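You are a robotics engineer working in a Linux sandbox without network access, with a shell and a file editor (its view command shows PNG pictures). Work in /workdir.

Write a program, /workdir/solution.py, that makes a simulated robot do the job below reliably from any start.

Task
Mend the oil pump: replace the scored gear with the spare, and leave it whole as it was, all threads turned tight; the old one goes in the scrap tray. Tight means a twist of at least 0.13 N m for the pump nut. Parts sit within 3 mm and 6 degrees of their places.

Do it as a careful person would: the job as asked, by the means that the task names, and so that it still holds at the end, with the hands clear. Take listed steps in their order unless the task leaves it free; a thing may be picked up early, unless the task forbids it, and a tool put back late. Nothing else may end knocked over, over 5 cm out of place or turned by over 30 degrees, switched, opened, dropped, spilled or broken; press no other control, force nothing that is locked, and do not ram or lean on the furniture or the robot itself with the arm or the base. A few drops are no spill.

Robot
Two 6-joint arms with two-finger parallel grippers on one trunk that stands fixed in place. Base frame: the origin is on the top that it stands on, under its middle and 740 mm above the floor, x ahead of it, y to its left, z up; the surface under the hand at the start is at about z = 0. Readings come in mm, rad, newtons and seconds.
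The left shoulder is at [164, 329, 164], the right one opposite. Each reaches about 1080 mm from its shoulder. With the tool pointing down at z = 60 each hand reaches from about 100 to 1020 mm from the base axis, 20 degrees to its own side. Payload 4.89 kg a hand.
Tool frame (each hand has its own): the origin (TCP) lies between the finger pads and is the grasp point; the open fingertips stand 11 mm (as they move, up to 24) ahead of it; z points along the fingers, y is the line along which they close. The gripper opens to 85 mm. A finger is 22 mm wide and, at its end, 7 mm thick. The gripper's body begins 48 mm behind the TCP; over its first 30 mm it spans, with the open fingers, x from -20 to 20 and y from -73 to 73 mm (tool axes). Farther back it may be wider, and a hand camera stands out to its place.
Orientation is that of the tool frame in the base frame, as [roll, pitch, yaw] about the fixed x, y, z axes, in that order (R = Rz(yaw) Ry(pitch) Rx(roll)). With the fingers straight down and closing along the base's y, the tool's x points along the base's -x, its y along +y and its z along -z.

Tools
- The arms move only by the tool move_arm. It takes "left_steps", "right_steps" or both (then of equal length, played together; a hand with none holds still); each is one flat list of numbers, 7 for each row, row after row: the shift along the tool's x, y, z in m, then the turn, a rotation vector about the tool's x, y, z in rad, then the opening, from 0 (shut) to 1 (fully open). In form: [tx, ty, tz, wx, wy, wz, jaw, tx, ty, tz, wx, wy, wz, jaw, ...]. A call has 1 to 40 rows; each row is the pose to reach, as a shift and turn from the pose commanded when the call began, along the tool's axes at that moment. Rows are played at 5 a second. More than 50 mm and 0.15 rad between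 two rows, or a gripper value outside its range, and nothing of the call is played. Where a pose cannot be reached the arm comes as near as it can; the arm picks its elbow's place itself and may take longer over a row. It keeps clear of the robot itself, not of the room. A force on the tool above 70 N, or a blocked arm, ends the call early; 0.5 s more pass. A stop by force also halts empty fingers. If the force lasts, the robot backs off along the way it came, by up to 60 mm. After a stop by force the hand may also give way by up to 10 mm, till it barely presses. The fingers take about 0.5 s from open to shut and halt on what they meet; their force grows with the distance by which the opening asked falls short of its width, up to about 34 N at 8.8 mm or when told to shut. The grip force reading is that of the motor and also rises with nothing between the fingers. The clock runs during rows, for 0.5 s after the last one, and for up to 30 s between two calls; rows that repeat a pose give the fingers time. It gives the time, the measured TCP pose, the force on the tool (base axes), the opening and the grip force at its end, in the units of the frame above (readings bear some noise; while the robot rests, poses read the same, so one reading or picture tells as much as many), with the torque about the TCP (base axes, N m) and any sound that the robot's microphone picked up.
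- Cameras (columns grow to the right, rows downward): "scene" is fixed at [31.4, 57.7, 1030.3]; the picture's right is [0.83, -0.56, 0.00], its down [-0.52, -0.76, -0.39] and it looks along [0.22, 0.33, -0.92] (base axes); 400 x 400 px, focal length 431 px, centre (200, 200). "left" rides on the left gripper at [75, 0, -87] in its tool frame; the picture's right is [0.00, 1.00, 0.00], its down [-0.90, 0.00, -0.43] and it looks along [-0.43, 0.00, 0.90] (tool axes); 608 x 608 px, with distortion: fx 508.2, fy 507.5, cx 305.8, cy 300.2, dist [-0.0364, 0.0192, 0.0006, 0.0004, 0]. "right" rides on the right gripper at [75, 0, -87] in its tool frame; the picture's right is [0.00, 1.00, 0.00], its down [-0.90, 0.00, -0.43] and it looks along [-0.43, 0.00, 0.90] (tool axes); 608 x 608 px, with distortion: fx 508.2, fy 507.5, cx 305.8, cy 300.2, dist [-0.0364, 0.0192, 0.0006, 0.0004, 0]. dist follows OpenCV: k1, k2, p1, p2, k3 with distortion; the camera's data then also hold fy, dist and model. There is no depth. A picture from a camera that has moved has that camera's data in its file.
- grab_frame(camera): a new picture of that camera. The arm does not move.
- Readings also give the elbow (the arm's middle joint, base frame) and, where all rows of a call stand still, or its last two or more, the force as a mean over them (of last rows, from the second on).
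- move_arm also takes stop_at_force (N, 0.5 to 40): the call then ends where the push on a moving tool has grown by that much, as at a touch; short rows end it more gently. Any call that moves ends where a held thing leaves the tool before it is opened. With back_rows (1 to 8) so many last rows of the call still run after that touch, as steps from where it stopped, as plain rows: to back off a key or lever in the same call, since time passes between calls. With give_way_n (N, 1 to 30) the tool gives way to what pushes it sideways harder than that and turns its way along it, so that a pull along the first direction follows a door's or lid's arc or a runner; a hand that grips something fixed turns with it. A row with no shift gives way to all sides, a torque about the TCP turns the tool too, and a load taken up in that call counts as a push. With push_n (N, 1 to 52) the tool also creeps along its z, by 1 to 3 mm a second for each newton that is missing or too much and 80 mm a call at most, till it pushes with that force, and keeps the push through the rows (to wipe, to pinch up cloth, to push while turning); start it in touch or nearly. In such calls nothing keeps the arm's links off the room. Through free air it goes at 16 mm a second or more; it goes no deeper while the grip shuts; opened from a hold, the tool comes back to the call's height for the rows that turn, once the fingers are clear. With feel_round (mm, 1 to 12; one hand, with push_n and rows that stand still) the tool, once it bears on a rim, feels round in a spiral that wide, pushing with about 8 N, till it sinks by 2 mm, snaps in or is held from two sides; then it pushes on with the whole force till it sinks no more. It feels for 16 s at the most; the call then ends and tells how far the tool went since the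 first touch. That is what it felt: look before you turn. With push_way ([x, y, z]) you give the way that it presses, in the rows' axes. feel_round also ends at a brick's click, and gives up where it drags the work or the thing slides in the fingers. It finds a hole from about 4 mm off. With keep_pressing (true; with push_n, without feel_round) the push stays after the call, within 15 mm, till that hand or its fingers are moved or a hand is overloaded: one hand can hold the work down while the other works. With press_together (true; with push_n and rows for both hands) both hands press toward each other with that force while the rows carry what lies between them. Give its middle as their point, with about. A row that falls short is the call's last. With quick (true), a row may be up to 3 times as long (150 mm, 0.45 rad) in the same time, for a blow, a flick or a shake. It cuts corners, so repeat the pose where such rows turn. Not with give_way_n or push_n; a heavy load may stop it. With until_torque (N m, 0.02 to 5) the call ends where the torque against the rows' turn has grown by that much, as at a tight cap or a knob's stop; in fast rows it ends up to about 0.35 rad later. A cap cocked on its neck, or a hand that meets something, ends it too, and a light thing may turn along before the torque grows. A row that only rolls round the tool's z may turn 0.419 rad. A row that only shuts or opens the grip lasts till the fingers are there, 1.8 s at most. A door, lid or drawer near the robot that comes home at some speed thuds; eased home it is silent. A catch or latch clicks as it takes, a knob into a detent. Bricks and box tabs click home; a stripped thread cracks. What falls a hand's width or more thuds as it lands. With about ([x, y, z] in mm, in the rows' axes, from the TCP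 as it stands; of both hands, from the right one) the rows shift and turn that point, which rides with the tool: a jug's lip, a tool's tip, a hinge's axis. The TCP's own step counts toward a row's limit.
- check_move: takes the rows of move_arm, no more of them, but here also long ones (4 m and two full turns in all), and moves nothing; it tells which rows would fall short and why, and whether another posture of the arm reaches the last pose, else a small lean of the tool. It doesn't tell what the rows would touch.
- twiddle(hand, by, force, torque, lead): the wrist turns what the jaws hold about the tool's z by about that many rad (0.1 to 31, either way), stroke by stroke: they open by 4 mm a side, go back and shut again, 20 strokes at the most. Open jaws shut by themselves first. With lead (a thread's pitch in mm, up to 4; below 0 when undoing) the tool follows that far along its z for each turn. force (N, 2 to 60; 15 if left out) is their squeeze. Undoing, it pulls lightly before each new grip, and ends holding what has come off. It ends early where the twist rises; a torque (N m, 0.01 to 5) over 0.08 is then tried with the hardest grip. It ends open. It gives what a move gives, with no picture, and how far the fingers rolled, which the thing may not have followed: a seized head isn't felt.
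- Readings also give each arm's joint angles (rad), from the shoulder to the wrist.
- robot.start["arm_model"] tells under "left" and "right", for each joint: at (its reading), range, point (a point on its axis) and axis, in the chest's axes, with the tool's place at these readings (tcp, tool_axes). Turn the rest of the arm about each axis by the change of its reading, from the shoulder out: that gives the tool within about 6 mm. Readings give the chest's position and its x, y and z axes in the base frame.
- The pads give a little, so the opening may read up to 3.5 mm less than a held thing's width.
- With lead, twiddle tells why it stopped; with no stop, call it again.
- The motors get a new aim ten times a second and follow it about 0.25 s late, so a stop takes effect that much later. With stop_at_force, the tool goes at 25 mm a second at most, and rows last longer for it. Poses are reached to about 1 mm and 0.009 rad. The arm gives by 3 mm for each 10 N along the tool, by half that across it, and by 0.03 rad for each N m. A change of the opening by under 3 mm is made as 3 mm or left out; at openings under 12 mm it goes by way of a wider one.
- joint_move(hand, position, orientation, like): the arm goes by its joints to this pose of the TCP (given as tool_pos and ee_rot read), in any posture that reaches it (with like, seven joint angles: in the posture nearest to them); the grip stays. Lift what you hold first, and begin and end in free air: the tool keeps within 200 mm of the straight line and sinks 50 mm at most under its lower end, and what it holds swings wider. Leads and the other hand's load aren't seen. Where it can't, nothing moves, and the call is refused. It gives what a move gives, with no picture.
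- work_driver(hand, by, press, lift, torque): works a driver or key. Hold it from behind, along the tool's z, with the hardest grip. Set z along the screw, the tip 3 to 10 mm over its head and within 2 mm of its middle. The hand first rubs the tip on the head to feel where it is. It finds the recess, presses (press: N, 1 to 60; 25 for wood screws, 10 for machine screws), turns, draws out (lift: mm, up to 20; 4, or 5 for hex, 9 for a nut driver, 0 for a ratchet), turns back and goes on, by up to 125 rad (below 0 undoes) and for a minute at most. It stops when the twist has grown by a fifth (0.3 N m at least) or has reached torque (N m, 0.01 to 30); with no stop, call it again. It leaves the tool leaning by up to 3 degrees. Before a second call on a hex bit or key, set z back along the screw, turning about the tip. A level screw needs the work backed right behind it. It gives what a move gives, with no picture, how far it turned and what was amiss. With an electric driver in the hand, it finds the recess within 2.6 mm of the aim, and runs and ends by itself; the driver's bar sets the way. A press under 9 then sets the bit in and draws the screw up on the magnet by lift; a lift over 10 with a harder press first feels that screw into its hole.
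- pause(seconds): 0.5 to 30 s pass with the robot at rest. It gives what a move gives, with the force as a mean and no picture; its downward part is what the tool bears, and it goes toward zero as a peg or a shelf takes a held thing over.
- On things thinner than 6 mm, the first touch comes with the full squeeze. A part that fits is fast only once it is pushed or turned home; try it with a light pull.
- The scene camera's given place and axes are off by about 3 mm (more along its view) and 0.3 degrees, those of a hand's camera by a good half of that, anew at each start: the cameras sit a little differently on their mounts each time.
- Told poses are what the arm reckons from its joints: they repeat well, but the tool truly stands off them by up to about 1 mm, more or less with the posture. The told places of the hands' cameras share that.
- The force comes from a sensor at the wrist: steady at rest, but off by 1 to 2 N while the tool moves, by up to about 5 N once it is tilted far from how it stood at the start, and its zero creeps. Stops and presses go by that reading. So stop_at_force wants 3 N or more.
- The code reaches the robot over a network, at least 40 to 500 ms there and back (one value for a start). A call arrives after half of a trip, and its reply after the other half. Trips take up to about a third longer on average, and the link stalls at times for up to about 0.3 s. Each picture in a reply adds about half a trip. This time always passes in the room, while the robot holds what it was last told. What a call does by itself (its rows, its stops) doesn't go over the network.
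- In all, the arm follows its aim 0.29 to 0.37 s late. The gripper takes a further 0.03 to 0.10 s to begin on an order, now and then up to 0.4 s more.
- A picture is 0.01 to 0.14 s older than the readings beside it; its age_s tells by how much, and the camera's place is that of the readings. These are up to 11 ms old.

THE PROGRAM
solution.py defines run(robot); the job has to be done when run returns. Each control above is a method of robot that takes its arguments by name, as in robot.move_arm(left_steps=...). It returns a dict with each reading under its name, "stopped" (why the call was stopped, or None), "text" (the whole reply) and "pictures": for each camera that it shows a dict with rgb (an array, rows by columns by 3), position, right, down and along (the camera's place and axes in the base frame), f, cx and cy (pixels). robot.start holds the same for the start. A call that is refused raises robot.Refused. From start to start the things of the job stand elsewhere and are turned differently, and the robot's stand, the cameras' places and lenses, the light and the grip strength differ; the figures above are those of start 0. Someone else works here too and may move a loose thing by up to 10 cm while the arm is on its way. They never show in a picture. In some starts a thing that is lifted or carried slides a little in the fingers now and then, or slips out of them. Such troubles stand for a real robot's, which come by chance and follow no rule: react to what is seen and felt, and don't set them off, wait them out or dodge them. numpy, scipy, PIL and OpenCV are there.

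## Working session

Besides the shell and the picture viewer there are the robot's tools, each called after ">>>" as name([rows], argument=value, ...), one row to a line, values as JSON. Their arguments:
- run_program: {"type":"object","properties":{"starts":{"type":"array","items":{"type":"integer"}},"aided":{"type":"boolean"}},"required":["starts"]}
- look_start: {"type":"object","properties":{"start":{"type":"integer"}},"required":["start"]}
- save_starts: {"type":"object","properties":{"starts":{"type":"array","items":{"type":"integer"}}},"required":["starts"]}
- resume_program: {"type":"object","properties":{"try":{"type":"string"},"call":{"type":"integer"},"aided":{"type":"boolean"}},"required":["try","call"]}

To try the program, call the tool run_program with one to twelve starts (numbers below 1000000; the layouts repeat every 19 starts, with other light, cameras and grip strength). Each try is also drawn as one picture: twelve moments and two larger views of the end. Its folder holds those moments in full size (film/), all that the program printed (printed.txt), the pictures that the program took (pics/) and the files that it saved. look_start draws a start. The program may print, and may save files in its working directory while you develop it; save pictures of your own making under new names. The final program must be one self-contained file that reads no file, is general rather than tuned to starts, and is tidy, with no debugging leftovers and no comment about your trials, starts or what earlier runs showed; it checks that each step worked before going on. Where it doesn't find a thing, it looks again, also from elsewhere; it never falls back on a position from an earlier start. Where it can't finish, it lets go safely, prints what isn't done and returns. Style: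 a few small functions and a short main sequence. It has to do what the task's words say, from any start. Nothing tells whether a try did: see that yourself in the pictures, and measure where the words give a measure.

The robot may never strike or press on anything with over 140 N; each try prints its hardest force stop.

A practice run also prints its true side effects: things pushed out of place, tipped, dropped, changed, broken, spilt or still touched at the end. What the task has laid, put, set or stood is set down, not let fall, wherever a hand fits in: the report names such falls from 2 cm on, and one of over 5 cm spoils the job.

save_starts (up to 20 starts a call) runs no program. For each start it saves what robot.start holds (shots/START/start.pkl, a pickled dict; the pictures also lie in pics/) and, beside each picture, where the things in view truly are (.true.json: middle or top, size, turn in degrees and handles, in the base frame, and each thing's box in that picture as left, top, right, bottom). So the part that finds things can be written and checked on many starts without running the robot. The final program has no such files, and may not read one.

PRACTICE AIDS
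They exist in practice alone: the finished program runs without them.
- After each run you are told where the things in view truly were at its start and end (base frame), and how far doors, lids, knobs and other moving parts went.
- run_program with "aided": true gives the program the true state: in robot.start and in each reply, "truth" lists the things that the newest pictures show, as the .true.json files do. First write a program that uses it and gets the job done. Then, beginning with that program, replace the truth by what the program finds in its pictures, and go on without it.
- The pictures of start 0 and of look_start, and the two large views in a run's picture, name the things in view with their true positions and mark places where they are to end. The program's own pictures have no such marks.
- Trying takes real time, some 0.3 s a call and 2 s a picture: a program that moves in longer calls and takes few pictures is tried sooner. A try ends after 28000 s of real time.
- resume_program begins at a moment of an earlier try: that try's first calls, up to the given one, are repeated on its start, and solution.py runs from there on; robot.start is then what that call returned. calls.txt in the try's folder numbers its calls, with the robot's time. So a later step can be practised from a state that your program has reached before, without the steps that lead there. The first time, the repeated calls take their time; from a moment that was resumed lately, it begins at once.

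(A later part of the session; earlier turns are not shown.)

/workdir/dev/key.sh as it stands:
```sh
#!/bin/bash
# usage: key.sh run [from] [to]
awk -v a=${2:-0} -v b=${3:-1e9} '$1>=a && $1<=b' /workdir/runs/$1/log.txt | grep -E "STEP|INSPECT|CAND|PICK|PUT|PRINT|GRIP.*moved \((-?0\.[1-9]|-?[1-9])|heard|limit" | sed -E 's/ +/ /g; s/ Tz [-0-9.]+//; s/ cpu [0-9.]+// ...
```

View /tmp/m.png

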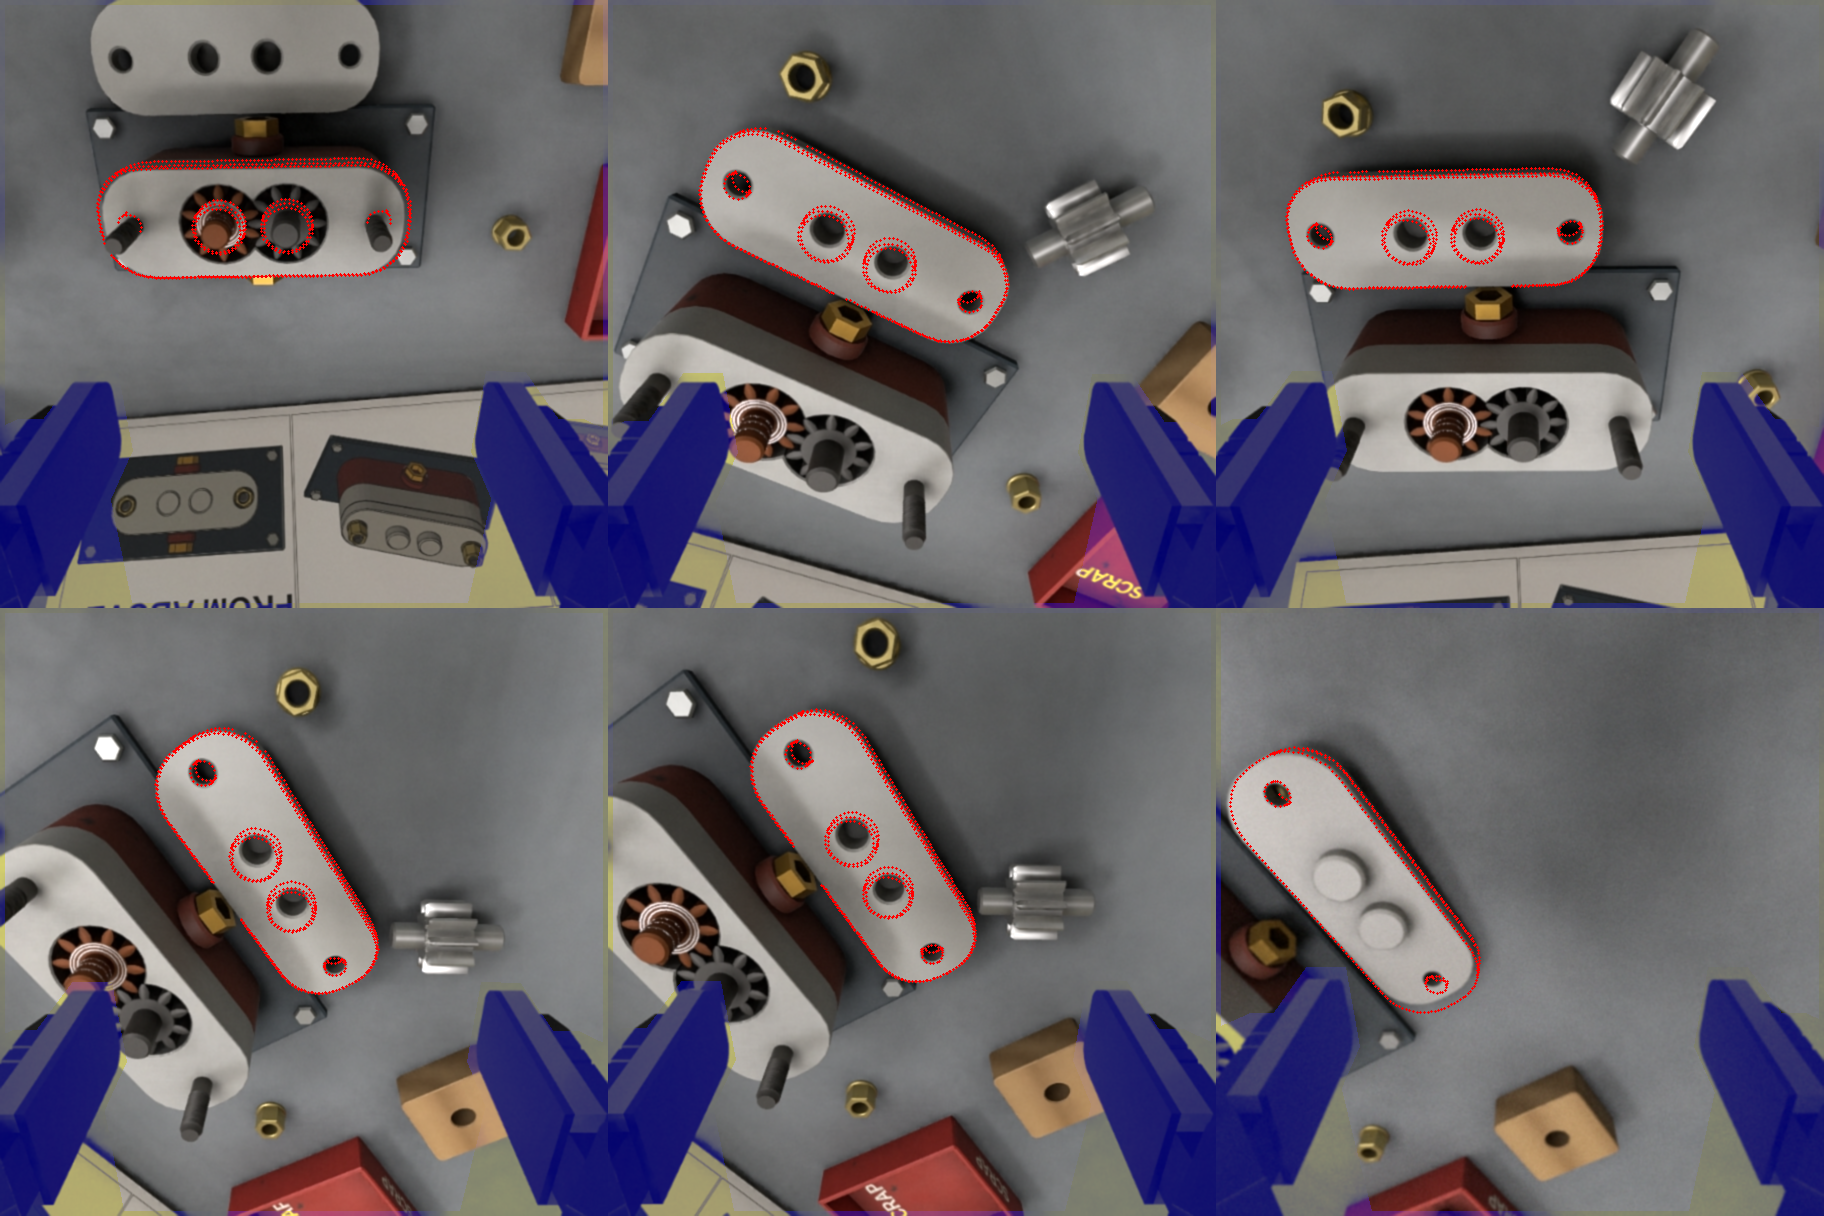

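```bash
cd /workdir && k(){ dev/key.sh $@ | sed -E 's/(spare|scored) gear/G/; s/T pump/T/' | cut -c1-150; }; k 023_start17 180 230; echo; k 023_start14 405 1330; echo; k 023_start14 1720 1800; echo; k 023_start18 460 930
```

```text
 186.8 #97 move 10 (297.4 -5.6 128.7) y2.21 w 31.3 F (0.0 0.3 0.5) heard: thud
 186.8 #97 PRINT INJECTED drop of first nut at (297.4 -5.6 100.6|96.8 0.5)
 186.8 #97 PRINT Trouble: the first nut slipped out of the fingers
 200.4 #107 INSPECT first nut True (311.1 -4.6 14.4|-161.2 180.0) T nut (311 -4 16) yaw -68.0 tilt 0 d=(0.1 -0.6 -9.1)
 200.4 #107 PRINT Trouble: the hand has no room at the first nut
 213.5 #117 INSPECT first nut True (311.8 -4.2 6.3|-7.7 0.0) T nut (311 -4 16) yaw -68.0 tilt 0 d=(0.8 -0.2 -2.2)
 213.5 #117 PRINT Trouble: the hand has no room at the first nut
 227.4 #127 INSPECT first nut True (311.2 -4.5 8.1|-7.1 0.0) T nut (311 -4 16) yaw -68.0 tilt 0 d=(0.2 -0.5 -0.4)
 227.4 #127 PRINT Trouble: the hand has no room at the first nut

 405.6 #239 PICK G (350.5 39.1 30.4|-108.4 0.0) T scored gear (350 39 59) yaw -72.0 tilt 0 d=(0.5 0.1 0.4) w 14.0
 411.1 #242 PRINT INJECTED drop of G at (355.5 73.4 114.8|-109.3 0.2)
 411.1 #242 PRINT Trouble: the G slipped out of the fingers
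 417.3 #248 INSPECT scrap tray True (390.3 315.7 0.0|0.2 0.0) T scrap tray (390 315 13) yaw -90.0 tilt 0 d=(0.3 0.7 0.0)
 422.8 #253 INSPECT G False (350.5 39.1 30.4|-108.4 0.0) T scored gear (349 38 77) yaw -43.0 tilt 32 d=(1.5 1.1 -17.6)
 464.1 #263 CAND G (339.4 26.0 106.8|-135.3 123.8) (260.5 250.5 0.0|30.0 0.0) (247.2 300.9 18.7|-0.0 90.0)
 484.5 #268 INSPECT G False None
 519.0 #273 INSPECT G False None
 539.8 #278 INSPECT G False None
 568.7 #288 CAND G (270.6 227.1 18.7|180.0 90.0) (246.5 211.5 18.7|180.0 90.0)
 586.4 #293 INSPECT G False None
 614.7 #298 INSPECT G False None
 614.7 #298 PRINT Trouble: the G is nowhere to be seen
 637.1 #304 INSPECT scrap tray True (389.9 315.6 0.0|0.2 0.0) T scrap tray (390 315 13) yaw -90.0 tilt 0 d=(-0.1 0.6 0.0)
 648.2 #314 CAND G (260.7 251.1 0.0|18.0 0.0) (279.1 272.0 -0.0|12.0 0.0)
 655.5 #319 INSPECT G False None
 676.0 #324 INSPECT G False None
 705.5 #334 CAND G (247.2 300.6 18.7|-0.0 90.0) (338.8 26.0 106.8|-135.3 123.8) (260.1 250.8 -0.0|6.0 0.0)
 724.5 #339 INSPECT G False None
 750.2 #344 INSPECT G False None
 784.9 #349 INSPECT G False None
 811.8 #359 CAND G (270.9 226.9 18.7|180.0 90.0) (250.0 211.8 18.7|180.0 90.0) (360.3 44.8 73.7|102.6 51.6)
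 830.6 #364 INSPECT G False None
 855.7 #369 INSPECT G False None
 880.9 #374 INSPECT G False None
 880.9 #374 PRINT Trouble: the G is nowhere to be seen
 915.0 #380 INSPECT scrap tray True (390.2 315.9 0.0|0.2 0.0) T scrap tray (390 315 13) yaw -90.0 tilt 0 d=(0.2 0.9 0.0)
 927.4 #390 CAND G (259.5 250.4 0.0|12.0 0.0) (278.8 271.3 0.0|12.0 0.0)
 936.1 #395 INSPECT G False None
 956.5 #400 INSPECT G False None
 984.6 #410 CAND G (339.1 26.4 106.8|-135.3 123.8) (247.3 300.6 18.7|-0.0 90.0) (260.2 250.5 -0.0|18.0 0.0)
1005.8 #415 INSPECT G False None
1038.1 #420 INSPECT G False None
1063.1 #425 INSPECT G False None
1096.3 #435 CAND G (270.2 226.4 18.7|180.0 90.0) (235.6 227.2 18.7|180.0 90.0)
1114.1 #440 INSPECT G False None
1135.2 #445 INSPECT G False None
1135.2 #445 PRINT Trouble: the G is nowhere to be seen
1161.0 #451 INSPECT scrap tray True (389.9 315.9 0.0|0.2 0.0) T scrap tray (390 315 13) yaw -90.0 tilt 0 d=(-0.1 0.9 0.0)
1174.0 #461 CAND G (260.1 250.3 -0.0|24.0 0.0) (279.0 271.2 0.0|12.0 0.0)
1180.4 #466 INSPECT G False None
1204.2 #471 INSPECT G False None
1235.2 #481 CAND G (338.8 26.4 106.8|-135.3 123.8) (260.4 250.6 0.0|0.0 0.0) (247.2 247.3 18.7|180.0 90.0)
1253.0 #486 INSPECT G True (355.9 53.3 53.5|-75.1 33.1) T scored gear (349 38 77) yaw -43.0 tilt 32 d=(-0.2 1.2 0.8)
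1288.6 #489 PRINT Trouble: the G is no longer where it was
1297.5 #495 INSPECT scrap tray True (390.1 318.6 0.0|0.1 0.0) T scrap tray (390 315 13) yaw -90.0 tilt 0 d=(0.1 3.6 0.0)
1304.4 #500 INSPECT G True (357.6 51.7 53.3|-76.1 32.6) T scored gear (349 38 77) yaw -43.0 tilt 32 d=(0.8 0.1 0.7)
1314.6 #506 PICK G (357.4 51.8 53.3|-76.0 32.6) T scored gear (349 38 77) yaw -43.0 tilt 32 d=(0.6 0.3 0.7) w 14.0
1324.7 #511 PUT (462.5 17.9 0.4|-91.8 0.9) short 0.3

1731.6 #721 INSPECT first nut True (350.5 116.0 83.1|106.6 0.0) T nut (350 115 90) yaw -134.0 tilt 0 d=(0.5 1.0 0.6)
1731.6 #721 STEP fasten second nut 60.0
1736.5 #726 INSPECT second nut True (335.1 -34.0 7.0|10.0 0.0) T nut (334 -36 16) yaw -51.0 tilt 0 d=(1.1 2.0 -1.5)
1736.5 #726 PRINT Trouble: the hand has no room at the second nut
1742.8 #732 INSPECT second nut True (335.5 -34.1 5.7|9.9 0.0) T nut (334 -36 16) yaw -51.0 tilt 0 d=(1.5 1.9 -2.8)
1742.8 #732 PRINT Trouble: the hand has no room at the second nut
1751.1 #738 INSPECT second nut True (335.4 -34.7 6.8|11.2 0.0) T nut (334 -36 16) yaw -51.0 tilt 0 d=(1.4 1.3 -1.7)
1751.1 #738 PRINT Trouble: the hand has no room at the second nut
1757.5 #744 INSPECT second nut True (335.7 -35.0 5.7|8.1 0.0) T nut (334 -36 16) yaw -51.0 tilt 0 d=(1.7 1.0 -2.8)
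1757.5 #744 PRINT Trouble: the hand has no room at the second nut
1768.4 #750 INSPECT second nut True (334.8 -34.2 7.7|9.7 0.0) T nut (334 -36 16) yaw -51.0 tilt 0 d=(0.8 1.8 -0.8)
1777.8 #756 PICK second nut (335.0 -34.3 7.7|9.8 0.0) T nut (334 -36 16) yaw -51.0 tilt 0 d=(1.0 1.7 -0.8) w 19.6
1789.5 #761 PUT (282.0 -102.3 -0.5|28.2 0.0) short -0.5
1796.3 #768 INSPECT second nut True (282.8 -102.7 0.0|27.9 0.0) T nut (282 -104 8) yaw -32.0 tilt 0 d=(0.8 1.3 -0.5)

 465.3 #290 PRINT INJECTED drop of G at (360.4 129.3 115.4|-113.1 0.2)
 465.3 #290 PRINT Trouble: the G slipped out of the fingers
 470.3 #296 INSPECT scrap tray True (375.4 226.3 0.0|18.8 0.0) T scrap tray (374 226 13) yaw -161.0 tilt 0 d=(1.4 0.3 0.0)
 474.9 #301 INSPECT G False (351.5 38.9 30.3|-108.1 0.0) T drive gear (350 71 52) yaw -92.0 tilt 0 d=(1.5 -32.1 7.3)
 512.2 #311 CAND G (261.8 248.5 -0.0|0.0 0.0) (248.0 300.3 18.7|-0.0 90.0) (273.5 300.5 18.7|-0.0 90.0)
 533.6 #316 INSPECT G False None
 554.2 #321 INSPECT G False None
 581.4 #326 INSPECT G False None
 615.0 #336 CAND G (272.0 226.4 18.7|180.0 90.0) (316.5 227.2 18.7|-165.0 90.0) (237.5 225.8 18.7|180.0 90.0)
 633.2 #341 INSPECT G False None
 655.0 #346 INSPECT G False None
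 685.0 #351 INSPECT G False None
 685.0 #351 PRINT Trouble: the G is nowhere to be seen
 714.3 #357 INSPECT scrap tray True (375.2 226.3 0.0|18.7 0.0) T scrap tray (374 226 13) yaw -161.0 tilt 0 d=(1.2 0.3 -0.0)
 724.2 #367 CAND G (262.5 249.9 -0.0|0.0 0.0)
 730.9 #372 INSPECT G False None
 757.4 #382 CAND G (249.4 299.8 18.7|-0.0 90.0) (261.8 249.5 -0.0|0.0 0.0) (284.6 300.0 18.7|-0.0 90.0)
 777.3 #387 INSPECT G False None
 801.5 #392 INSPECT G False None
 827.2 #397 INSPECT G False None
 858.1 #407 CAND G (271.6 226.1 18.7|180.0 90.0) (237.3 227.4 18.7|180.0 90.0) (429.8 209.9 18.7|-60.0 90.0)
 875.3 #412 INSPECT G False None
 900.6 #417 INSPECT G False None
 925.5 #422 INSPECT G False None
 925.5 #422 PRINT Trouble: the G is nowhere to be seen
```

```bash
cd /workdir && ls && ls src dev && wc -l src/*.py && cat dev/build.sh && cat src/a_head.py src/b_parts.py
```

```text
dev
pics
runs
shots
solution.py
src
start0
dev:
base.py
build.sh
e1.py
e10.py
e11.py
e2.py
e22.py
e23.py
e3.py
e4.py
e5.py
e6.py
e7.py
e8.py
e9.py
hook.py
insp.py
key.sh
log.sh
maps.py
mont.py
mounts.pkl
t1.py
t10.py
t11.py
t12.py
t13.py
t14.py
t15.py
t16.py
t17.py
t18.py
t2.py
t3.py
t4.py
t5.py
t6.py
t7.py
t8.py
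t9.py
vis.py
vis0.py

src:
a_head.py
b_parts.py
c_vision.py
d_hand.py
e_bench.py
f_work.py
g_steps.py
   76 src/a_head.py
  146 src/b_parts.py
  194 src/c_vision.py
  163 src/d_hand.py
  143 src/e_bench.py
  300 src/f_work.py
  282 src/g_steps.py
 1304 total
#!/bin/bash
cd /workdir; cat src/[a-z]_*.py > solution.py
[ "$1" = final ] || cat dev/hook.py $@ >> solution.py
python3 -c "exec(open('/workdir/solution.py').read().split('# ======== dev')[0])" && wc -l solution.py
"""Mend the gear oil pump: swap the scored gear for the spare and close the pump again.

Lengths are in mm and poses are 4 x 4 matrices in the base frame. The right hand does the work.
Parts are found by laying their edge models over the pictures of that hand's camera.
"""
from contextlib import suppress
from dataclasses import dataclass
from itertools import product

import cv2
import numpy as np
from numpy.lib.stride_tricks import sliding_window_view
from scipy import ndimage
from scipy.optimize import least_squares
from scipy.spatial.transform import Rotation

PI = np.pi
inv, norm = np.linalg.inv, np.linalg.norm


class Failed(Exception):
    """A step did not work."""


class OutOfReach(Failed):
    """The arm fell short of a pose."""


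# ---------------------------------------------------------------- poses

def shift(x=0.0, y=0.0, z=0.0):
    pose = np.eye(4)
    pose[:3, 3] = x, y, z
    return pose


def turn(x=0.0, y=0.0, z=0.0):
    return turned(Rotation.from_rotvec([x, y, z]))


def turned(rotation):
    pose = np.eye(4)
    pose[:3, :3] = rotation.as_matrix()
    return pose


def nudge(six):
    return shift(*six[:3]) @ turn(*six[3:])


def apply(pose, points):
    return np.asarray(points) @ pose[:3, :3].T + pose[:3, 3]


def place_of(pose):
    return pose[:3, 3].copy()


def heading(pose):
    return np.arctan2(pose[1, 0], pose[0, 0])


def tilt(pose):
    return np.arccos(np.clip(pose[2, 2], -1, 1))


def wrap(angle, period=2 * PI):
    return (angle + period / 2) % period - period / 2


def score_of(hit):
    return hit[0]


def upright(pose):
    return shift(*place_of(pose)) @ turn(z=heading(pose))


# ---------------------------------------------------------------- the parts' shapes

def polygon(radius, corners, x, y, phase):
    angles = (np.arange(corners) + phase) * 2 * PI / corners
    return np.c_[x + radius * np.cos(angles), y + radius * np.sin(angles)]


def rounded(length, width, radius):
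    """A rectangle with round corners."""
    outline = []
    for k, (sx, sy) in enumerate([(1, 1), (-1, 1), (-1, -1), (1, -1)]):
        for angle in (k + np.linspace(0, 1, 7 if radius else 1)) * PI / 2:
            outline.append((sx * (length / 2 - radius) + radius * np.cos(angle),
                            sy * (width / 2 - radius) + radius * np.sin(angle)))
    return np.array(outline)


def toothed(slim=0.0):
    """The outline of a gear, with a tooth along x."""
    flank = np.array([(12.1, 1.8), (14.8, 2.3), (17.2, 1.7), (19.5, 0.5)]) * (1, 1 - slim)
    tooth = np.vstack([flank * (1, -1), flank[::-1]])
    return np.vstack([tooth @ turn(z=k * TOOTH)[:2, :2].T for k in range(10)])


def lathe(profile, corners=32, x=0.0, y=0.0, phase=0.0):
    return [(polygon(radius, corners, x, y, phase), z) for radius, z in profile]


def prism(outline, low, high):
    return [(outline, low), (outline, high)]


def outward(outline):
    sides = np.roll(outline, -1, 0) - outline
    return sides[:, ::-1] * (1, -1) / norm(sides, axis=1)[:, None]


def rim_edges(piece, spacing):
    """Rows of point, tangent and twice the outward direction, round each outline of a piece."""
    for outline, z in piece:
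        lengths = norm(np.roll(outline, -1, 0) - outline, axis=1)
        ends, normals = np.cumsum(lengths), outward(outline)
        for s in np.arange(spacing / 2, ends[-1], spacing):
            k = np.searchsorted(ends, s)
            along = normals[k, ::-1] * (-1, 1)
            yield [*(outline[k] + along * (s - ends[k] + lengths[k])), z, *along, 0, *normals[k], *normals[k]]


def side_edges(piece, spacing):
    """Rows of point, tangent and both faces' outward directions, up each corner of a piece."""
    for (below, z0), (above, z1) in zip(piece, piece[1:]):
        normals = outward(below)
        for k in range(len(below)):
            line = np.r_[above[k] - below[k], z1 - z0]
            for s in np.arange(spacing / 2, z1 - z0 - 0.5, spacing) / (z1 - z0):
                yield [*(np.r_[below[k], z0] + s * line), *line / norm(line),
                       *normals[k - 1], *normals[k]]


class Shape:
    """Edges and solid of a thing made of pieces and holes, each a stack of (outline, height)."""
    GRAIN = 0.8

    def __init__(self, pieces, holes=(), spacing=2.0):
        corners = np.vstack([np.c_[o, np.full(len(o), z)] for piece in pieces for o, z in piece])
        self.height, self.radius = corners[:, 2].max(), np.hypot(*corners[:, :2].T).max()
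        self.low = corners.min(0) - 3
        self.size = np.ceil((corners.max(0) + 3 - self.low) / self.GRAIN).astype(int)
        self.solid = np.zeros(self.size[::-1], np.uint8)
        edges = []
        for piece, filled in [(piece, 1) for piece in pieces] + [(hole, 0) for hole in holes]:
            self.fill(piece, filled)
            rows = np.array([*rim_edges(piece, spacing), *side_edges(piece, spacing)])
            edges.append(np.c_[rows[:, :6], rows[:, 6:] * (2 * filled - 1)])
        self.points, self.tangents, self.left, self.right = np.split(np.vstack(edges), [3, 6, 8], axis=1)
        bend = (self.left * self.right).sum(1)
        self.smooth = (bend > 0.6) & (np.abs(self.tangents[:, 2]) > 0.1)
        self.clear = self.points + np.c_[0.45 * (self.left + self.right), np.zeros(len(bend))]
        self.cloud = np.vstack([np.argwhere(self.solid[::3, ::3, ::3])[:, ::-1] * 3 * self.GRAIN + self.low,
                                self.points])
        self.core = ndimage.binary_erosion(self.solid, iterations=3)
        self.fringe = ndimage.binary_dilation(self.solid, iterations=2)

    def fill(self, piece, filled):
        heights = self.low[2] + np.arange(self.size[2]) * self.GRAIN
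        for (below, z0), (above, z1) in zip(piece, piece[1:]):
            for k in np.flatnonzero((heights >= z0) & (heights < z1)):
                outline = below + (above - below) * (heights[k] - z0) / (z1 - z0)
                cells = np.round((outline - self.low[:2]) / self.GRAIN * 16).astype(np.int32)
                cv2.fillPoly(self.solid[k], [cells], filled, shift=4)

    def cells(self, points):
        cells = ((points - self.low) / self.GRAIN + 0.5).astype(int).clip(0, self.size - 1)
        return cells[..., 2], cells[..., 1], cells[..., 0]

    def hides(self, points, eye):
        """Whether the solid stands between these points and the eye, all in its own frame."""
        rays = eye - points
        rays /= norm(rays, axis=1)[:, None]
        steps = np.r_[np.arange(1.5, 24, 1.0), np.arange(24, 2 * self.radius + self.height, 2.5)]
        return self.solid[self.cells(points[:, None] + rays[:, None] * steps[:, None])].any(1)

    def shown_from(self, eye, every=1):
        """The numbers of the edge points that show from the eye; smooth corners show only in profile."""
        rays = (eye - self.points)[:, :2]
        profile = (rays * self.left).sum(1) * (rays * self.right).sum(1) <= 0
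        shown = np.flatnonzero(profile | ~self.smooth)[::every]
        return shown[~self.hides(self.clear[shown], eye)]


TOOTH, FLAT, PITCH = 2 * PI / 10, 2 * PI / 6, 1.5
STUD_X, SHAFT_X = 60.0, 16.0
GEAR_Z, PLATE_Z, NUT_Z, THREAD_Z, STUD_Z = 29.8, 71.0, 82.7, 91.8, 100.5

GEAR_PIECES = [lathe([(5.8, 0), (6.9, 1.1), (6.9, 56.9), (5.8, 58)]),
               [(toothed(0.7), 15.8), (toothed(), 16.7), (toothed(), 40.3)]]
GEAR = Shape(GEAR_PIECES, spacing=1.5)
SHAFT, TEETH = (Shape([piece], spacing=1.0) for piece in GEAR_PIECES)
NUT = Shape([lathe([(10.4, 0), (10.4, 1.9)]), lathe([(9.8, 1.9), (9.8, 14.2), (8.9, 15)], 6, phase=0.5)],
            [lathe([(5.7, 0), (5.7, 15.1)])], spacing=1.2)
PLATE = Shape([[(rounded(150, 56, 24), 0), (rounded(150, 56, 24), 10.7), (rounded(148, 54, 23), 12)]]
              + [lathe([(12, 12), (12, 20.1), (10.5, 21.7)], x=x) for x in (-SHAFT_X, SHAFT_X)],
              [lathe([(5.6, 0), (5.6, 12)], x=x) for x in (-STUD_X, STUD_X)])
BODY = Shape([prism(rounded(200.4, 100.4, 0), 0, 5.8), prism(rounded(150, 56, 24), 5.8, PLATE_Z)]
             + [lathe([(6.2, 5.8), (6.2, 11.5)], 6, x, y) for x in (-90, 90) for y in (-40, 40)]
             + [lathe([(5, PLATE_Z), (5, STUD_Z - 1.3), (3.8, STUD_Z)], x=x) for x in (-STUD_X, STUD_X)],
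             [lathe([(radius, low), (radius, high)], x=x) for x in (-SHAFT_X, SHAFT_X)
              for radius, low, high in ((20.5, 45, PLATE_Z), (7.2, 28, 45))], spacing=3.0)
TRAY = Shape([prism(rounded(109, 109, 0), 0, 26)], [prism(rounded(103, 103, 0), 3.6, 26)], spacing=4.0)
PORTS = Shape([lathe([(11, 0), (11, 96)], 12)])

# Where fingers can pinch a part however it lies: the middle of the pinch, its line and its width.
PINCHES = {
    GEAR: [((0, 0, 28), (*line, 0), 39) for line in polygon(1, 20, 0, 0, 0)[:10]] + [((0, 0, 29), (0, 0, 1), 58)]
          + [((0, 0, z), (*line, 0), 14) for z in (6, 52) for line in polygon(1, 12, 0, 0, 0)[:6]],
    NUT: [((0, 0, 8), (*line, 0), 19) for line in polygon(1, 12, 0, 0, 0)[:6]] + [((0, 0, 7.5), (0, 0, 1), 15)],
    PLATE: [((x, 0, 6), (0, 1, 0), 56) for x in (-45, -25, 0, 25, 45)] + [((0, 0, 17), (1, 0, 0), 56)]
           + [((x, y, 6), (0, 0, 1), 12) for x in (-42, 42) for y in (-16, 16)]}
# The tilt from which a part comes to stand when it is let go.
RIGHTS_ITSELF = {GEAR: 0.1, NUT: 0.6, PLATE: 1.1}
# How well its edges commonly agree with a picture of it.
CLARITY = {GEAR: 0.57, NUT: 0.74, PLATE: 0.82, TRAY: 0.8}
# The tilts at which a fallen part comes to rest, the steadiest first.
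FALLEN = {GEAR: (PI / 2, 0.9, 2.16), NUT: (1.72, PI), PLATE: (PI,), TRAY: ()}
```

```bash
cd /workdir && cat src/c_vision.py src/d_hand.py
```

```text
# ---------------------------------------------------------------- pictures

BRASS, RUST, RED, GREY = (46, 12, 0.35, 1), (20, 12, 0.4, 1), (2, 12, 0.4, 1), (0, 180, 0, 0.3)
SIGHT = (-0.54, 0, 0.84)  # from the hand's camera to a thing in the fingers, in the tool frame


def fingertip(width):
    """How far the fingers stand ahead of the TCP at this opening."""
    return np.interp(width, [17, 25, 40, 60, 85], [24, 23.6, 22.4, 18.5, 10.7])


def finger_blocks(width):
    """Corners of convex blocks, in the tool frame, that enclose the fingers and their links."""
    half, tip = width / 2, fingertip(width)
    pad = [(11.5, y, z) for y in (half - 0.8, half + 8) for z in (tip + 0.7, tip - 40)]
    link = [(9, half + 15, tip - 13), (9, half, tip - 13), (14, half, tip - 40), (14, half + 20, tip - 36),
            (15, half + 45, -48), (20, max(half - 30, 0), -62), (20, 75, -62)]
    return [np.vstack([np.multiply(block, (x, y, 1)) for x in (-1, 1)]) for block in (pad, link) for y in (-1, 1)]


class View:
    """A picture of the hand's camera, freed of distortion and colour cast, with its place."""

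    def __init__(self, picture, tool, width, mount, white=None):
        self.lens = np.array([[picture["f"], 0, picture["cx"]], [0, picture["fy"], picture["cy"]], [0, 0, 1]])
        axes = np.c_[picture["right"], picture["down"], picture["along"]]
        self.pose = shift(*picture["position"]) @ turn(*Rotation.from_matrix(axes).as_rotvec()) @ mount
        rgb = cv2.undistort(picture["rgb"], self.lens, np.array(picture["dist"]))
        self.tool, self.size = tool, np.array(rgb.shape[1::-1])
        self.open = np.pad(np.ones(self.size[::-1] - 10, np.uint8), 5)
        for block in finger_blocks(width):
            outline = cv2.convexHull(self.project(apply(tool, block)).round().astype(np.int32))
            cv2.fillConvexPoly(self.open, outline, 0)
        self.white = np.median(rgb[self.open > 0], axis=0) if white is None else white
        self.image = cv2.GaussianBlur((rgb * (100 / self.white)).astype(np.float32), (0, 0), 0.7)
        self.grains = {}

    def project(self, points, pose=None):
        rays = apply(inv(self.pose if pose is None else pose), points) @ self.lens.T
        return rays[..., :2] / np.maximum(rays[..., 2:], 1)

    def ground(self, pixel, z):
        """The point at this height that a pixel shows."""
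        ray = self.pose[:3, :3] @ inv(self.lens) @ np.r_[pixel, 1]
        return place_of(self.pose) + ray * (z - self.pose[2, 3]) / ray[2]

    def sees(self, pixels):
        cells = pixels.round().astype(int).clip(0, self.size - 1)
        return self.open[cells[..., 1], cells[..., 0]] > 0

    def tinted(self, tint):
        """Where the picture has a tint: hue, its tolerance, least and greatest saturation."""
        hue, saturation, _ = cv2.split(cv2.cvtColor(cv2.blur(self.image, (3, 3)), cv2.COLOR_RGB2HSV))
        return (np.abs(wrap(hue - tint[0], 360)) <= tint[1]) & (saturation >= tint[2]) & (saturation <= tint[3])

    def bare(self):
        """Where the picture shows the bare bench: wide stretches of smooth grey."""
        smooth = cv2.GaussianBlur(self.image, (0, 0), 1.2)
        mean = smooth.mean(2)
        plain = (np.hypot(*np.gradient(mean)) < 0.018 * mean + 0.4) & (np.ptp(smooth, axis=2) < 0.13 * mean)
        plain = ndimage.binary_opening(plain & (mean > 40) & (self.open > 0), iterations=2)
        labels = ndimage.label(plain)[0]
        return plain & (np.bincount(labels.ravel())[labels] > 0.025 * plain.size)

    def grain(self, scale, tint):
        """Edges near a tint as complex numbers of twice their normal's angle, near 1 in size where clear."""
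        if (scale, tint) not in self.grains:
            image, near = (cv2.resize(layer.astype(np.float32), None, fx=scale, fy=scale,
                                      interpolation=cv2.INTER_AREA) for layer in (self.image, self.tinted(tint)))
            slope = cv2.Sobel(image, -1, 1, 0) + 1j * cv2.Sobel(image, -1, 0, 1)
            square = ndimage.gaussian_filter((slope ** 2).sum(2), 0.8)
            power = ndimage.gaussian_filter((np.abs(slope) ** 2).sum(2), 0.8)
            gate = cv2.dilate(near, np.ones((7, 7))) * cv2.resize(self.open, near.shape[::-1])
            self.grains[scale, tint] = (square * gate / (power + 4 * np.median(power) + 60)).astype(np.complex64)
        return self.grains[scale, tint]

    def edges(self, shape, pose, others=(), every=1):
        """A shape's edge points that face the camera: their places, pixels, normals and lengths there."""
        eye = place_of(self.pose)
        shown = shape.shown_from(apply(inv(pose), eye), every)
        for other, place in others:
            if place is not pose and norm((place - pose)[:2, 3]) < shape.radius + other.radius + 60:
                shown = shown[~other.hides(apply(inv(place) @ pose, shape.clear[shown]), apply(inv(place), eye))]
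        points = apply(pose, shape.points[shown])
        pixels = self.project(points)
        along = self.project(apply(pose, shape.points[shown] + 0.1 * shape.tangents[shown])) - pixels
        lengths = norm(along, axis=1) + 1e-9
        return points, pixels, along[:, ::-1] * (1, -1) / lengths[:, None], lengths

    def match(self, shape, pose, others, reach):
        """For each edge point that shows, the picture's edge nearby: points, pixels, normals, weights."""
        points, pixels, normals, _ = self.edges(shape, pose, others)
        seen = self.sees(pixels)
        points, pixels, normals = points[seen], pixels[seen], normals[seen]
        if not seen.any():
            return points, pixels, normals, np.zeros(0)
        steps, profile = np.arange(-reach - 1, reach + 1.01, 0.5), 0
        for aside in (-1, 0, 1):
            line = (pixels + aside * normals[:, ::-1] * (1, -1))[:, None] + steps[:, None] * normals[:, None]
            profile = profile + cv2.remap(self.image, line.astype(np.float32), None, cv2.INTER_CUBIC) / 3
        slope = norm(profile[:, 2:] - profile[:, :-2], axis=2)
        peak = (slope[:, 1:-1] >= slope[:, :-2]) & (slope[:, 1:-1] > slope[:, 2:])
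        best = (peak * np.sqrt(slope[:, 1:-1]) * np.exp(-(steps[2:-2] / reach) ** 2)).argmax(1)
        before, top, after = (slope[np.arange(len(points)), best + k] for k in range(3))
        offset = steps[best + 2] + 0.25 * (before - after) / np.minimum(before - 2 * top + after, -1e-6)
        weights = (top >= np.maximum(before, after)) * (top > 3) * top / (top + 8)
        return points, pixels + offset.clip(-reach, reach)[:, None] * normals, normals, weights

    def agreement(self, shape, pose, tint, others=()):
        """How well a shape's edges follow those of the picture: 0 by chance, 1 at best."""
        _, pixels, normals, lengths = self.edges(shape, pose, others)
        seen = self.sees(pixels)
        cells = pixels[seen].round().astype(int)
        accord = (self.grain(1, tint)[cells[:, 1], cells[:, 0]] * (normals[seen] @ (1, -1j)) ** 2).real
        return accord @ lengths[seen] / max(lengths[seen].sum(), 0.4 * lengths.sum(), 1e-6)


def fit(views, things, give, others=(), axes=np.eye(4), loose_mount=False, reaches=(6, 4, 2.5, 2)):
    """The motion that lays things, as (shape, pose), on the pictures, and that of the camera on its mount.

    give tells how far they may be off along and about the axes, in mm and rad.
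    """
    frame = axes.copy()
    frame[:3, 3] = middle_of(*things[0])
    give = np.r_[give, [2, 2, 2, 0.004, 0.004, 0.004] if loose_mount else np.zeros(6)]
    free, told = np.eye(12)[give > 0] * give, [view.pose for view in views]

    def motions(x):
        return frame @ nudge((x @ free)[:6]) @ inv(frame), nudge((x @ free)[6:])

    def misses(x, found, soft):
        motion, mount = motions(x)
        gaps = np.concatenate([((view.project(apply(motion, points), pose @ mount) - pixels) * normals).sum(1) * weights
                               for view, pose, points, pixels, normals, weights in found])
        return np.r_[np.sign(gaps) * soft * np.sqrt(np.log1p((gaps / soft) ** 2)), x]

    x = np.zeros(len(free))
    for reach in reaches:
        motion, found = motions(x)[0], []
        moved = [(shape, motion @ pose) for shape, pose in things]
        for view, pose in zip(views, told):
            for thing in moved:
                points, *rest = view.match(*thing, [*moved, *others], reach)
                found.append((view, pose, apply(inv(motion), points), *rest))
        x = least_squares(misses, x, args=(found, reach / 4), max_nfev=20).x
        for view, pose in zip(views, told):
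            view.pose = pose @ motions(x)[1]
    return motions(x)


def middle_of(shape, pose):
    return apply(pose, (0, 0, shape.height / 2))


def probe(view, shape, pose, windows, scale):
    """Slide a shape across a window of the picture; gives the best score and the pose there."""
    points, pixels, normals, lengths = view.edges(shape, pose, every=1 + len(shape.points) // 700)
    reach = windows.shape[-1] // 2
    cells = ((pixels + 0.5) * scale - 0.5).round().astype(int) + reach + 1
    cells = cells.clip(0, np.array(windows.shape[1::-1]) - 1)
    weights = (lengths * (normals @ (1, -1j)) ** 2 / lengths.sum()).astype(np.complex64)
    scores = np.tensordot(weights, windows[cells[:, 1], cells[:, 0]], 1).real
    step = (np.array(np.unravel_index(scores.argmax(), scores.shape))[::-1] - reach) / scale
    centre = lengths @ points / lengths.sum()
    return scores.max(), shift(*(view.ground(view.project(centre) + step, centre[2]) - centre)) @ pose


def search(view, shape, tint, rests, allowed, count=4):
    """The likeliest poses of a shape in a picture, among rests shifted to where allowed(pose) holds."""
    if not rests:
        return []
    z = middle_of(shape, rests[0])[2]
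    distance = norm(view.ground(view.size / 2, z) - place_of(view.pose))
    scale = min(1, round(24 * distance / view.lens[0, 0] / shape.radius, 2))
    grain = view.grain(scale, tint)
    wide, narrow = (sliding_window_view(np.pad(grain, 2 * reach + 1), (2 * reach + 1,) * 2) for reach in (18, 5))
    busy = cv2.dilate(cv2.blur(np.abs(grain), (30, 30)), np.ones((36, 36))) > 0.12
    found = []
    for row in range(14, grain.shape[0], 32):
        for column in range(14, grain.shape[1], 32):
            tile = shift(*view.ground(np.array([column, row]) / scale, z)[:2])
            if busy[row, column] and allowed(tile @ rests[0], 24 * distance / view.lens[0, 0] / scale):
                found += [probe(view, shape, tile @ rest, wide, scale) for rest in rests]
    distinct = []
    for _, pose in sorted(found, key=score_of, reverse=True):
        middle = middle_of(shape, pose)
        if len(distinct) < 2 * count and allowed(pose, 0) and all(
                norm(middle - other) > 0.6 * shape.radius for other in distinct):
            distinct.append(middle)
    found = [max((probe(view, shape, shift(*middle[:2]) @ rest, narrow, scale) for rest in rests),
                 key=score_of) for middle in distinct]
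    return sorted(found, key=score_of, reverse=True)[:count]


# ---------------------------------------------------------------- the arm

OPEN, SHUT, GAP = 85.0, 0.0, 17.0
DOWN = turn(y=PI)
Z, YAW = np.eye(6)[2:4]
BASES = {"left": np.array([60.0, 420.0]), "right": np.array([60.0, -420.0])}


def pose_of(stance):
    """A stance is x, y, z, yaw, lean and tip of the tool; with no lean and tip the fingers point down."""
    return shift(*stance[:3]) @ turned(Rotation.from_euler("ZYX", stance[3:])) @ DOWN


def stance_of(pose, near):
    """The stance of a tool pose, with its yaw within half a turn of near."""
    yaw, lean, tip = Rotation.from_matrix((pose @ DOWN)[:3, :3]).as_euler("ZYX")
    return np.r_[place_of(pose), near + wrap(yaw - near), lean, tip]


def backed(stance, distance):
    """The stance drawn back along the fingers."""
    return np.r_[apply(pose_of(stance), (0, 0, -distance)), stance[3:]]


def raised(stance, height):
    return np.r_[stance[:2], max(stance[2], height), stance[3:]]


def rows_along(way, step, swing):
    """The stances that follow the first of a way, at most a step and a swing apart."""
    rows = []
    for start, end in zip(way, way[1:]):
        count = max(1, norm((end - start)[:3]) / step, np.abs(end - start)[3:].sum() / swing)
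        rows += list(np.linspace(start, end, int(np.ceil(count)) + 1)[1:])
    return rows


def arch(heights):
    """The numbers of the heights at which a string drawn taut over them bends or ends."""
    corners = [0]
    while corners[-1] < len(heights) - 1:
        rises = heights[corners[-1] + 1:] - heights[corners[-1]] - 0.3
        corners.append(corners[-1] + 1 + (rises / np.arange(1, len(rises) + 1)).argmax())
    return corners


def hand_points(width):
    """Points all through pads, links, body, camera, side box and flange, in the tool frame."""
    half, tip = width / 2, fingertip(width)
    boxes = [((-11, 11), (half + 1, half + 7), (tip - 38, tip)), ((-9, 9), (half + 7, half + 15), (tip - 38, tip - 14)),
             ((-15, 15), (half + 7, half + 29), (-48, tip - 40)), ((-20, 20), (0, 73), (-82, -48)),
             ((55, 91), (0, 24), (-112, -79)), ((91, 102), (0, 24), (-108, -96)), ((-58, -20), (0, 22), (-120, -78)),
             ((-42, 42), (0, 42), (-104, -98)), ((-45, 45), (0, 45), (-170, -165))]
    points = np.array([point for box in boxes for point in product(
        *(np.linspace(low, high, 2 + int((high - low) / 10)) for low, high in box))])
    return np.vstack([points, points * (1, -1, 1)])


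def wrist_joints(pose):
    """The middles of the three housings of the right arm's wrist, from the hand inward."""
    outer = apply(pose, (0, 0, -242))
    arm = outer[:2] - BASES["right"]
    plane = np.arctan2(arm[1], arm[0]) - np.arcsin(min(133 / norm(arm), 1))
    across = np.array([-np.sin(plane), np.cos(plane), 0])
    link = np.cross(across, pose[:3, 2])
    inner = outer + 100 * link / norm(link)
    return outer, inner, inner - 127 * across


def wrist_points(pose):
    """Points under the wrist's housings."""
    return np.array([joint + (x, y, -70) for joint in wrist_joints(pose) for x, y in product((-55, 0, 55), repeat=2)])


def stretch(pose):
    """How far the right arm has to reach beyond what it does with ease."""
    return max(norm(wrist_joints(pose)[2] - np.r_[BASES["right"], 164]) - 740, 0)


class Hand:
    """One arm: where it is, where it was told to be, and what it carries."""

    def __init__(self, robot, side):
        self.robot, self.side = robot, side
        self.read(robot.start)
        self.aim, self.jaw = self.stance, OPEN
        self.held = self.grip = self.sighted = self.white = None
        self.mount = np.eye(4)

    def read(self, reply):
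        joints = reply[self.side + "_joint angles"]
        self.pose = shift(*reply[self.side + "_tool_pos"]) @ turned(
            Rotation.from_euler("xyz", reply[self.side + "_ee_rot"]))
        self.stance = stance_of(self.pose, joints[0] - joints[6])
        self.mid_yaw = joints[0]
        self.width = reply[self.side + "_gripper_width"]
        self.push = reply[self.side + "_force"][2]
        self.stopped = reply["stopped"] or ""

    def rows(self, stances):
        """The stances as rows for the robot, with turns that go on smoothly past half a turn."""
        values, spin = [], np.zeros(3)
        for stance in stances:
            step = inv(pose_of(self.aim)) @ pose_of(stance)
            short = Rotation.from_matrix(step[:3, :3]).as_rotvec()
            long = short * (1 - 2 * PI / norm(short)) if norm(short) > 0.1 else short
            spin = long if norm(long - spin) < norm(short - spin) else short
            values += [*step[:3, 3] / 1000, *spin, self.jaw / OPEN]
        return {self.side + "_steps": [float(value) for value in values]}

    def reaches(self, *way):
        """Whether the arm can go through these stances."""
        return "short" not in self.robot.check_move(**self.rows(rows_along([self.aim, *way], 120, 0.6)[:40]))["text"]

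    def go(self, *way, step=42, swing=0.14, **stops):
        """Move through these stances; tells whether one of the stops asked for ended the move."""
        stances = rows_along([self.aim, *way], step, swing)
        for k in range(0, len(stances), 40):
            reply = self.robot.move_arm(**self.rows(stances[k:k + 40]), **stops)
            self.read(reply)
            short = "out of reach" in reply["text"]
            self.aim = self.stance if self.stopped or short else stances[k:k + 40][-1]
            if self.held and ("left the tool" in self.stopped or self.width < 6):
                lost, self.held = self.held, None
                raise Failed(f"the {lost.name} slipped out of the fingers")
            if self.stopped and not (stops and "asked" in self.stopped):
                raise Failed("the arm was " + self.stopped)
            if short:
                raise OutOfReach("the arm does not reach there")
            if self.stopped:
                return True
        return False

    def set_jaw(self, jaw):
        self.jaw = jaw
        self.go(self.aim, self.aim)

    def let_go(self, gap=GAP):
        self.held = None
        self.set_jaw(min(self.width + gap, OPEN))

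    def twiddle(self, **options):
        self.held = None
        self.read(self.robot.twiddle(hand=self.side, **options))
        self.aim, self.jaw = self.stance, self.width

    def look(self):
        """Take a picture; the hand has to be at rest in free air."""
        reply = self.robot.grab_frame(camera=self.side)
        view = View(reply["pictures"][self.side], self.pose, self.width, self.mount, self.white)
        self.aim, self.white = self.stance, view.white
        return view


def park(hand):
    """Swing the left arm out to its side, away from the work."""
    base = BASES["left"]
    arm = hand.aim[:2] - base
    start = np.arctan2(arm[1], arm[0])
    hand.go(*[np.r_[base + radius * np.array([np.cos(angle), np.sin(angle)]), 420, hand.aim[3] + angle - start, 0, 0]
              for radius, angle in np.linspace((norm(arm), start), (560, 2.1), 13)])
```

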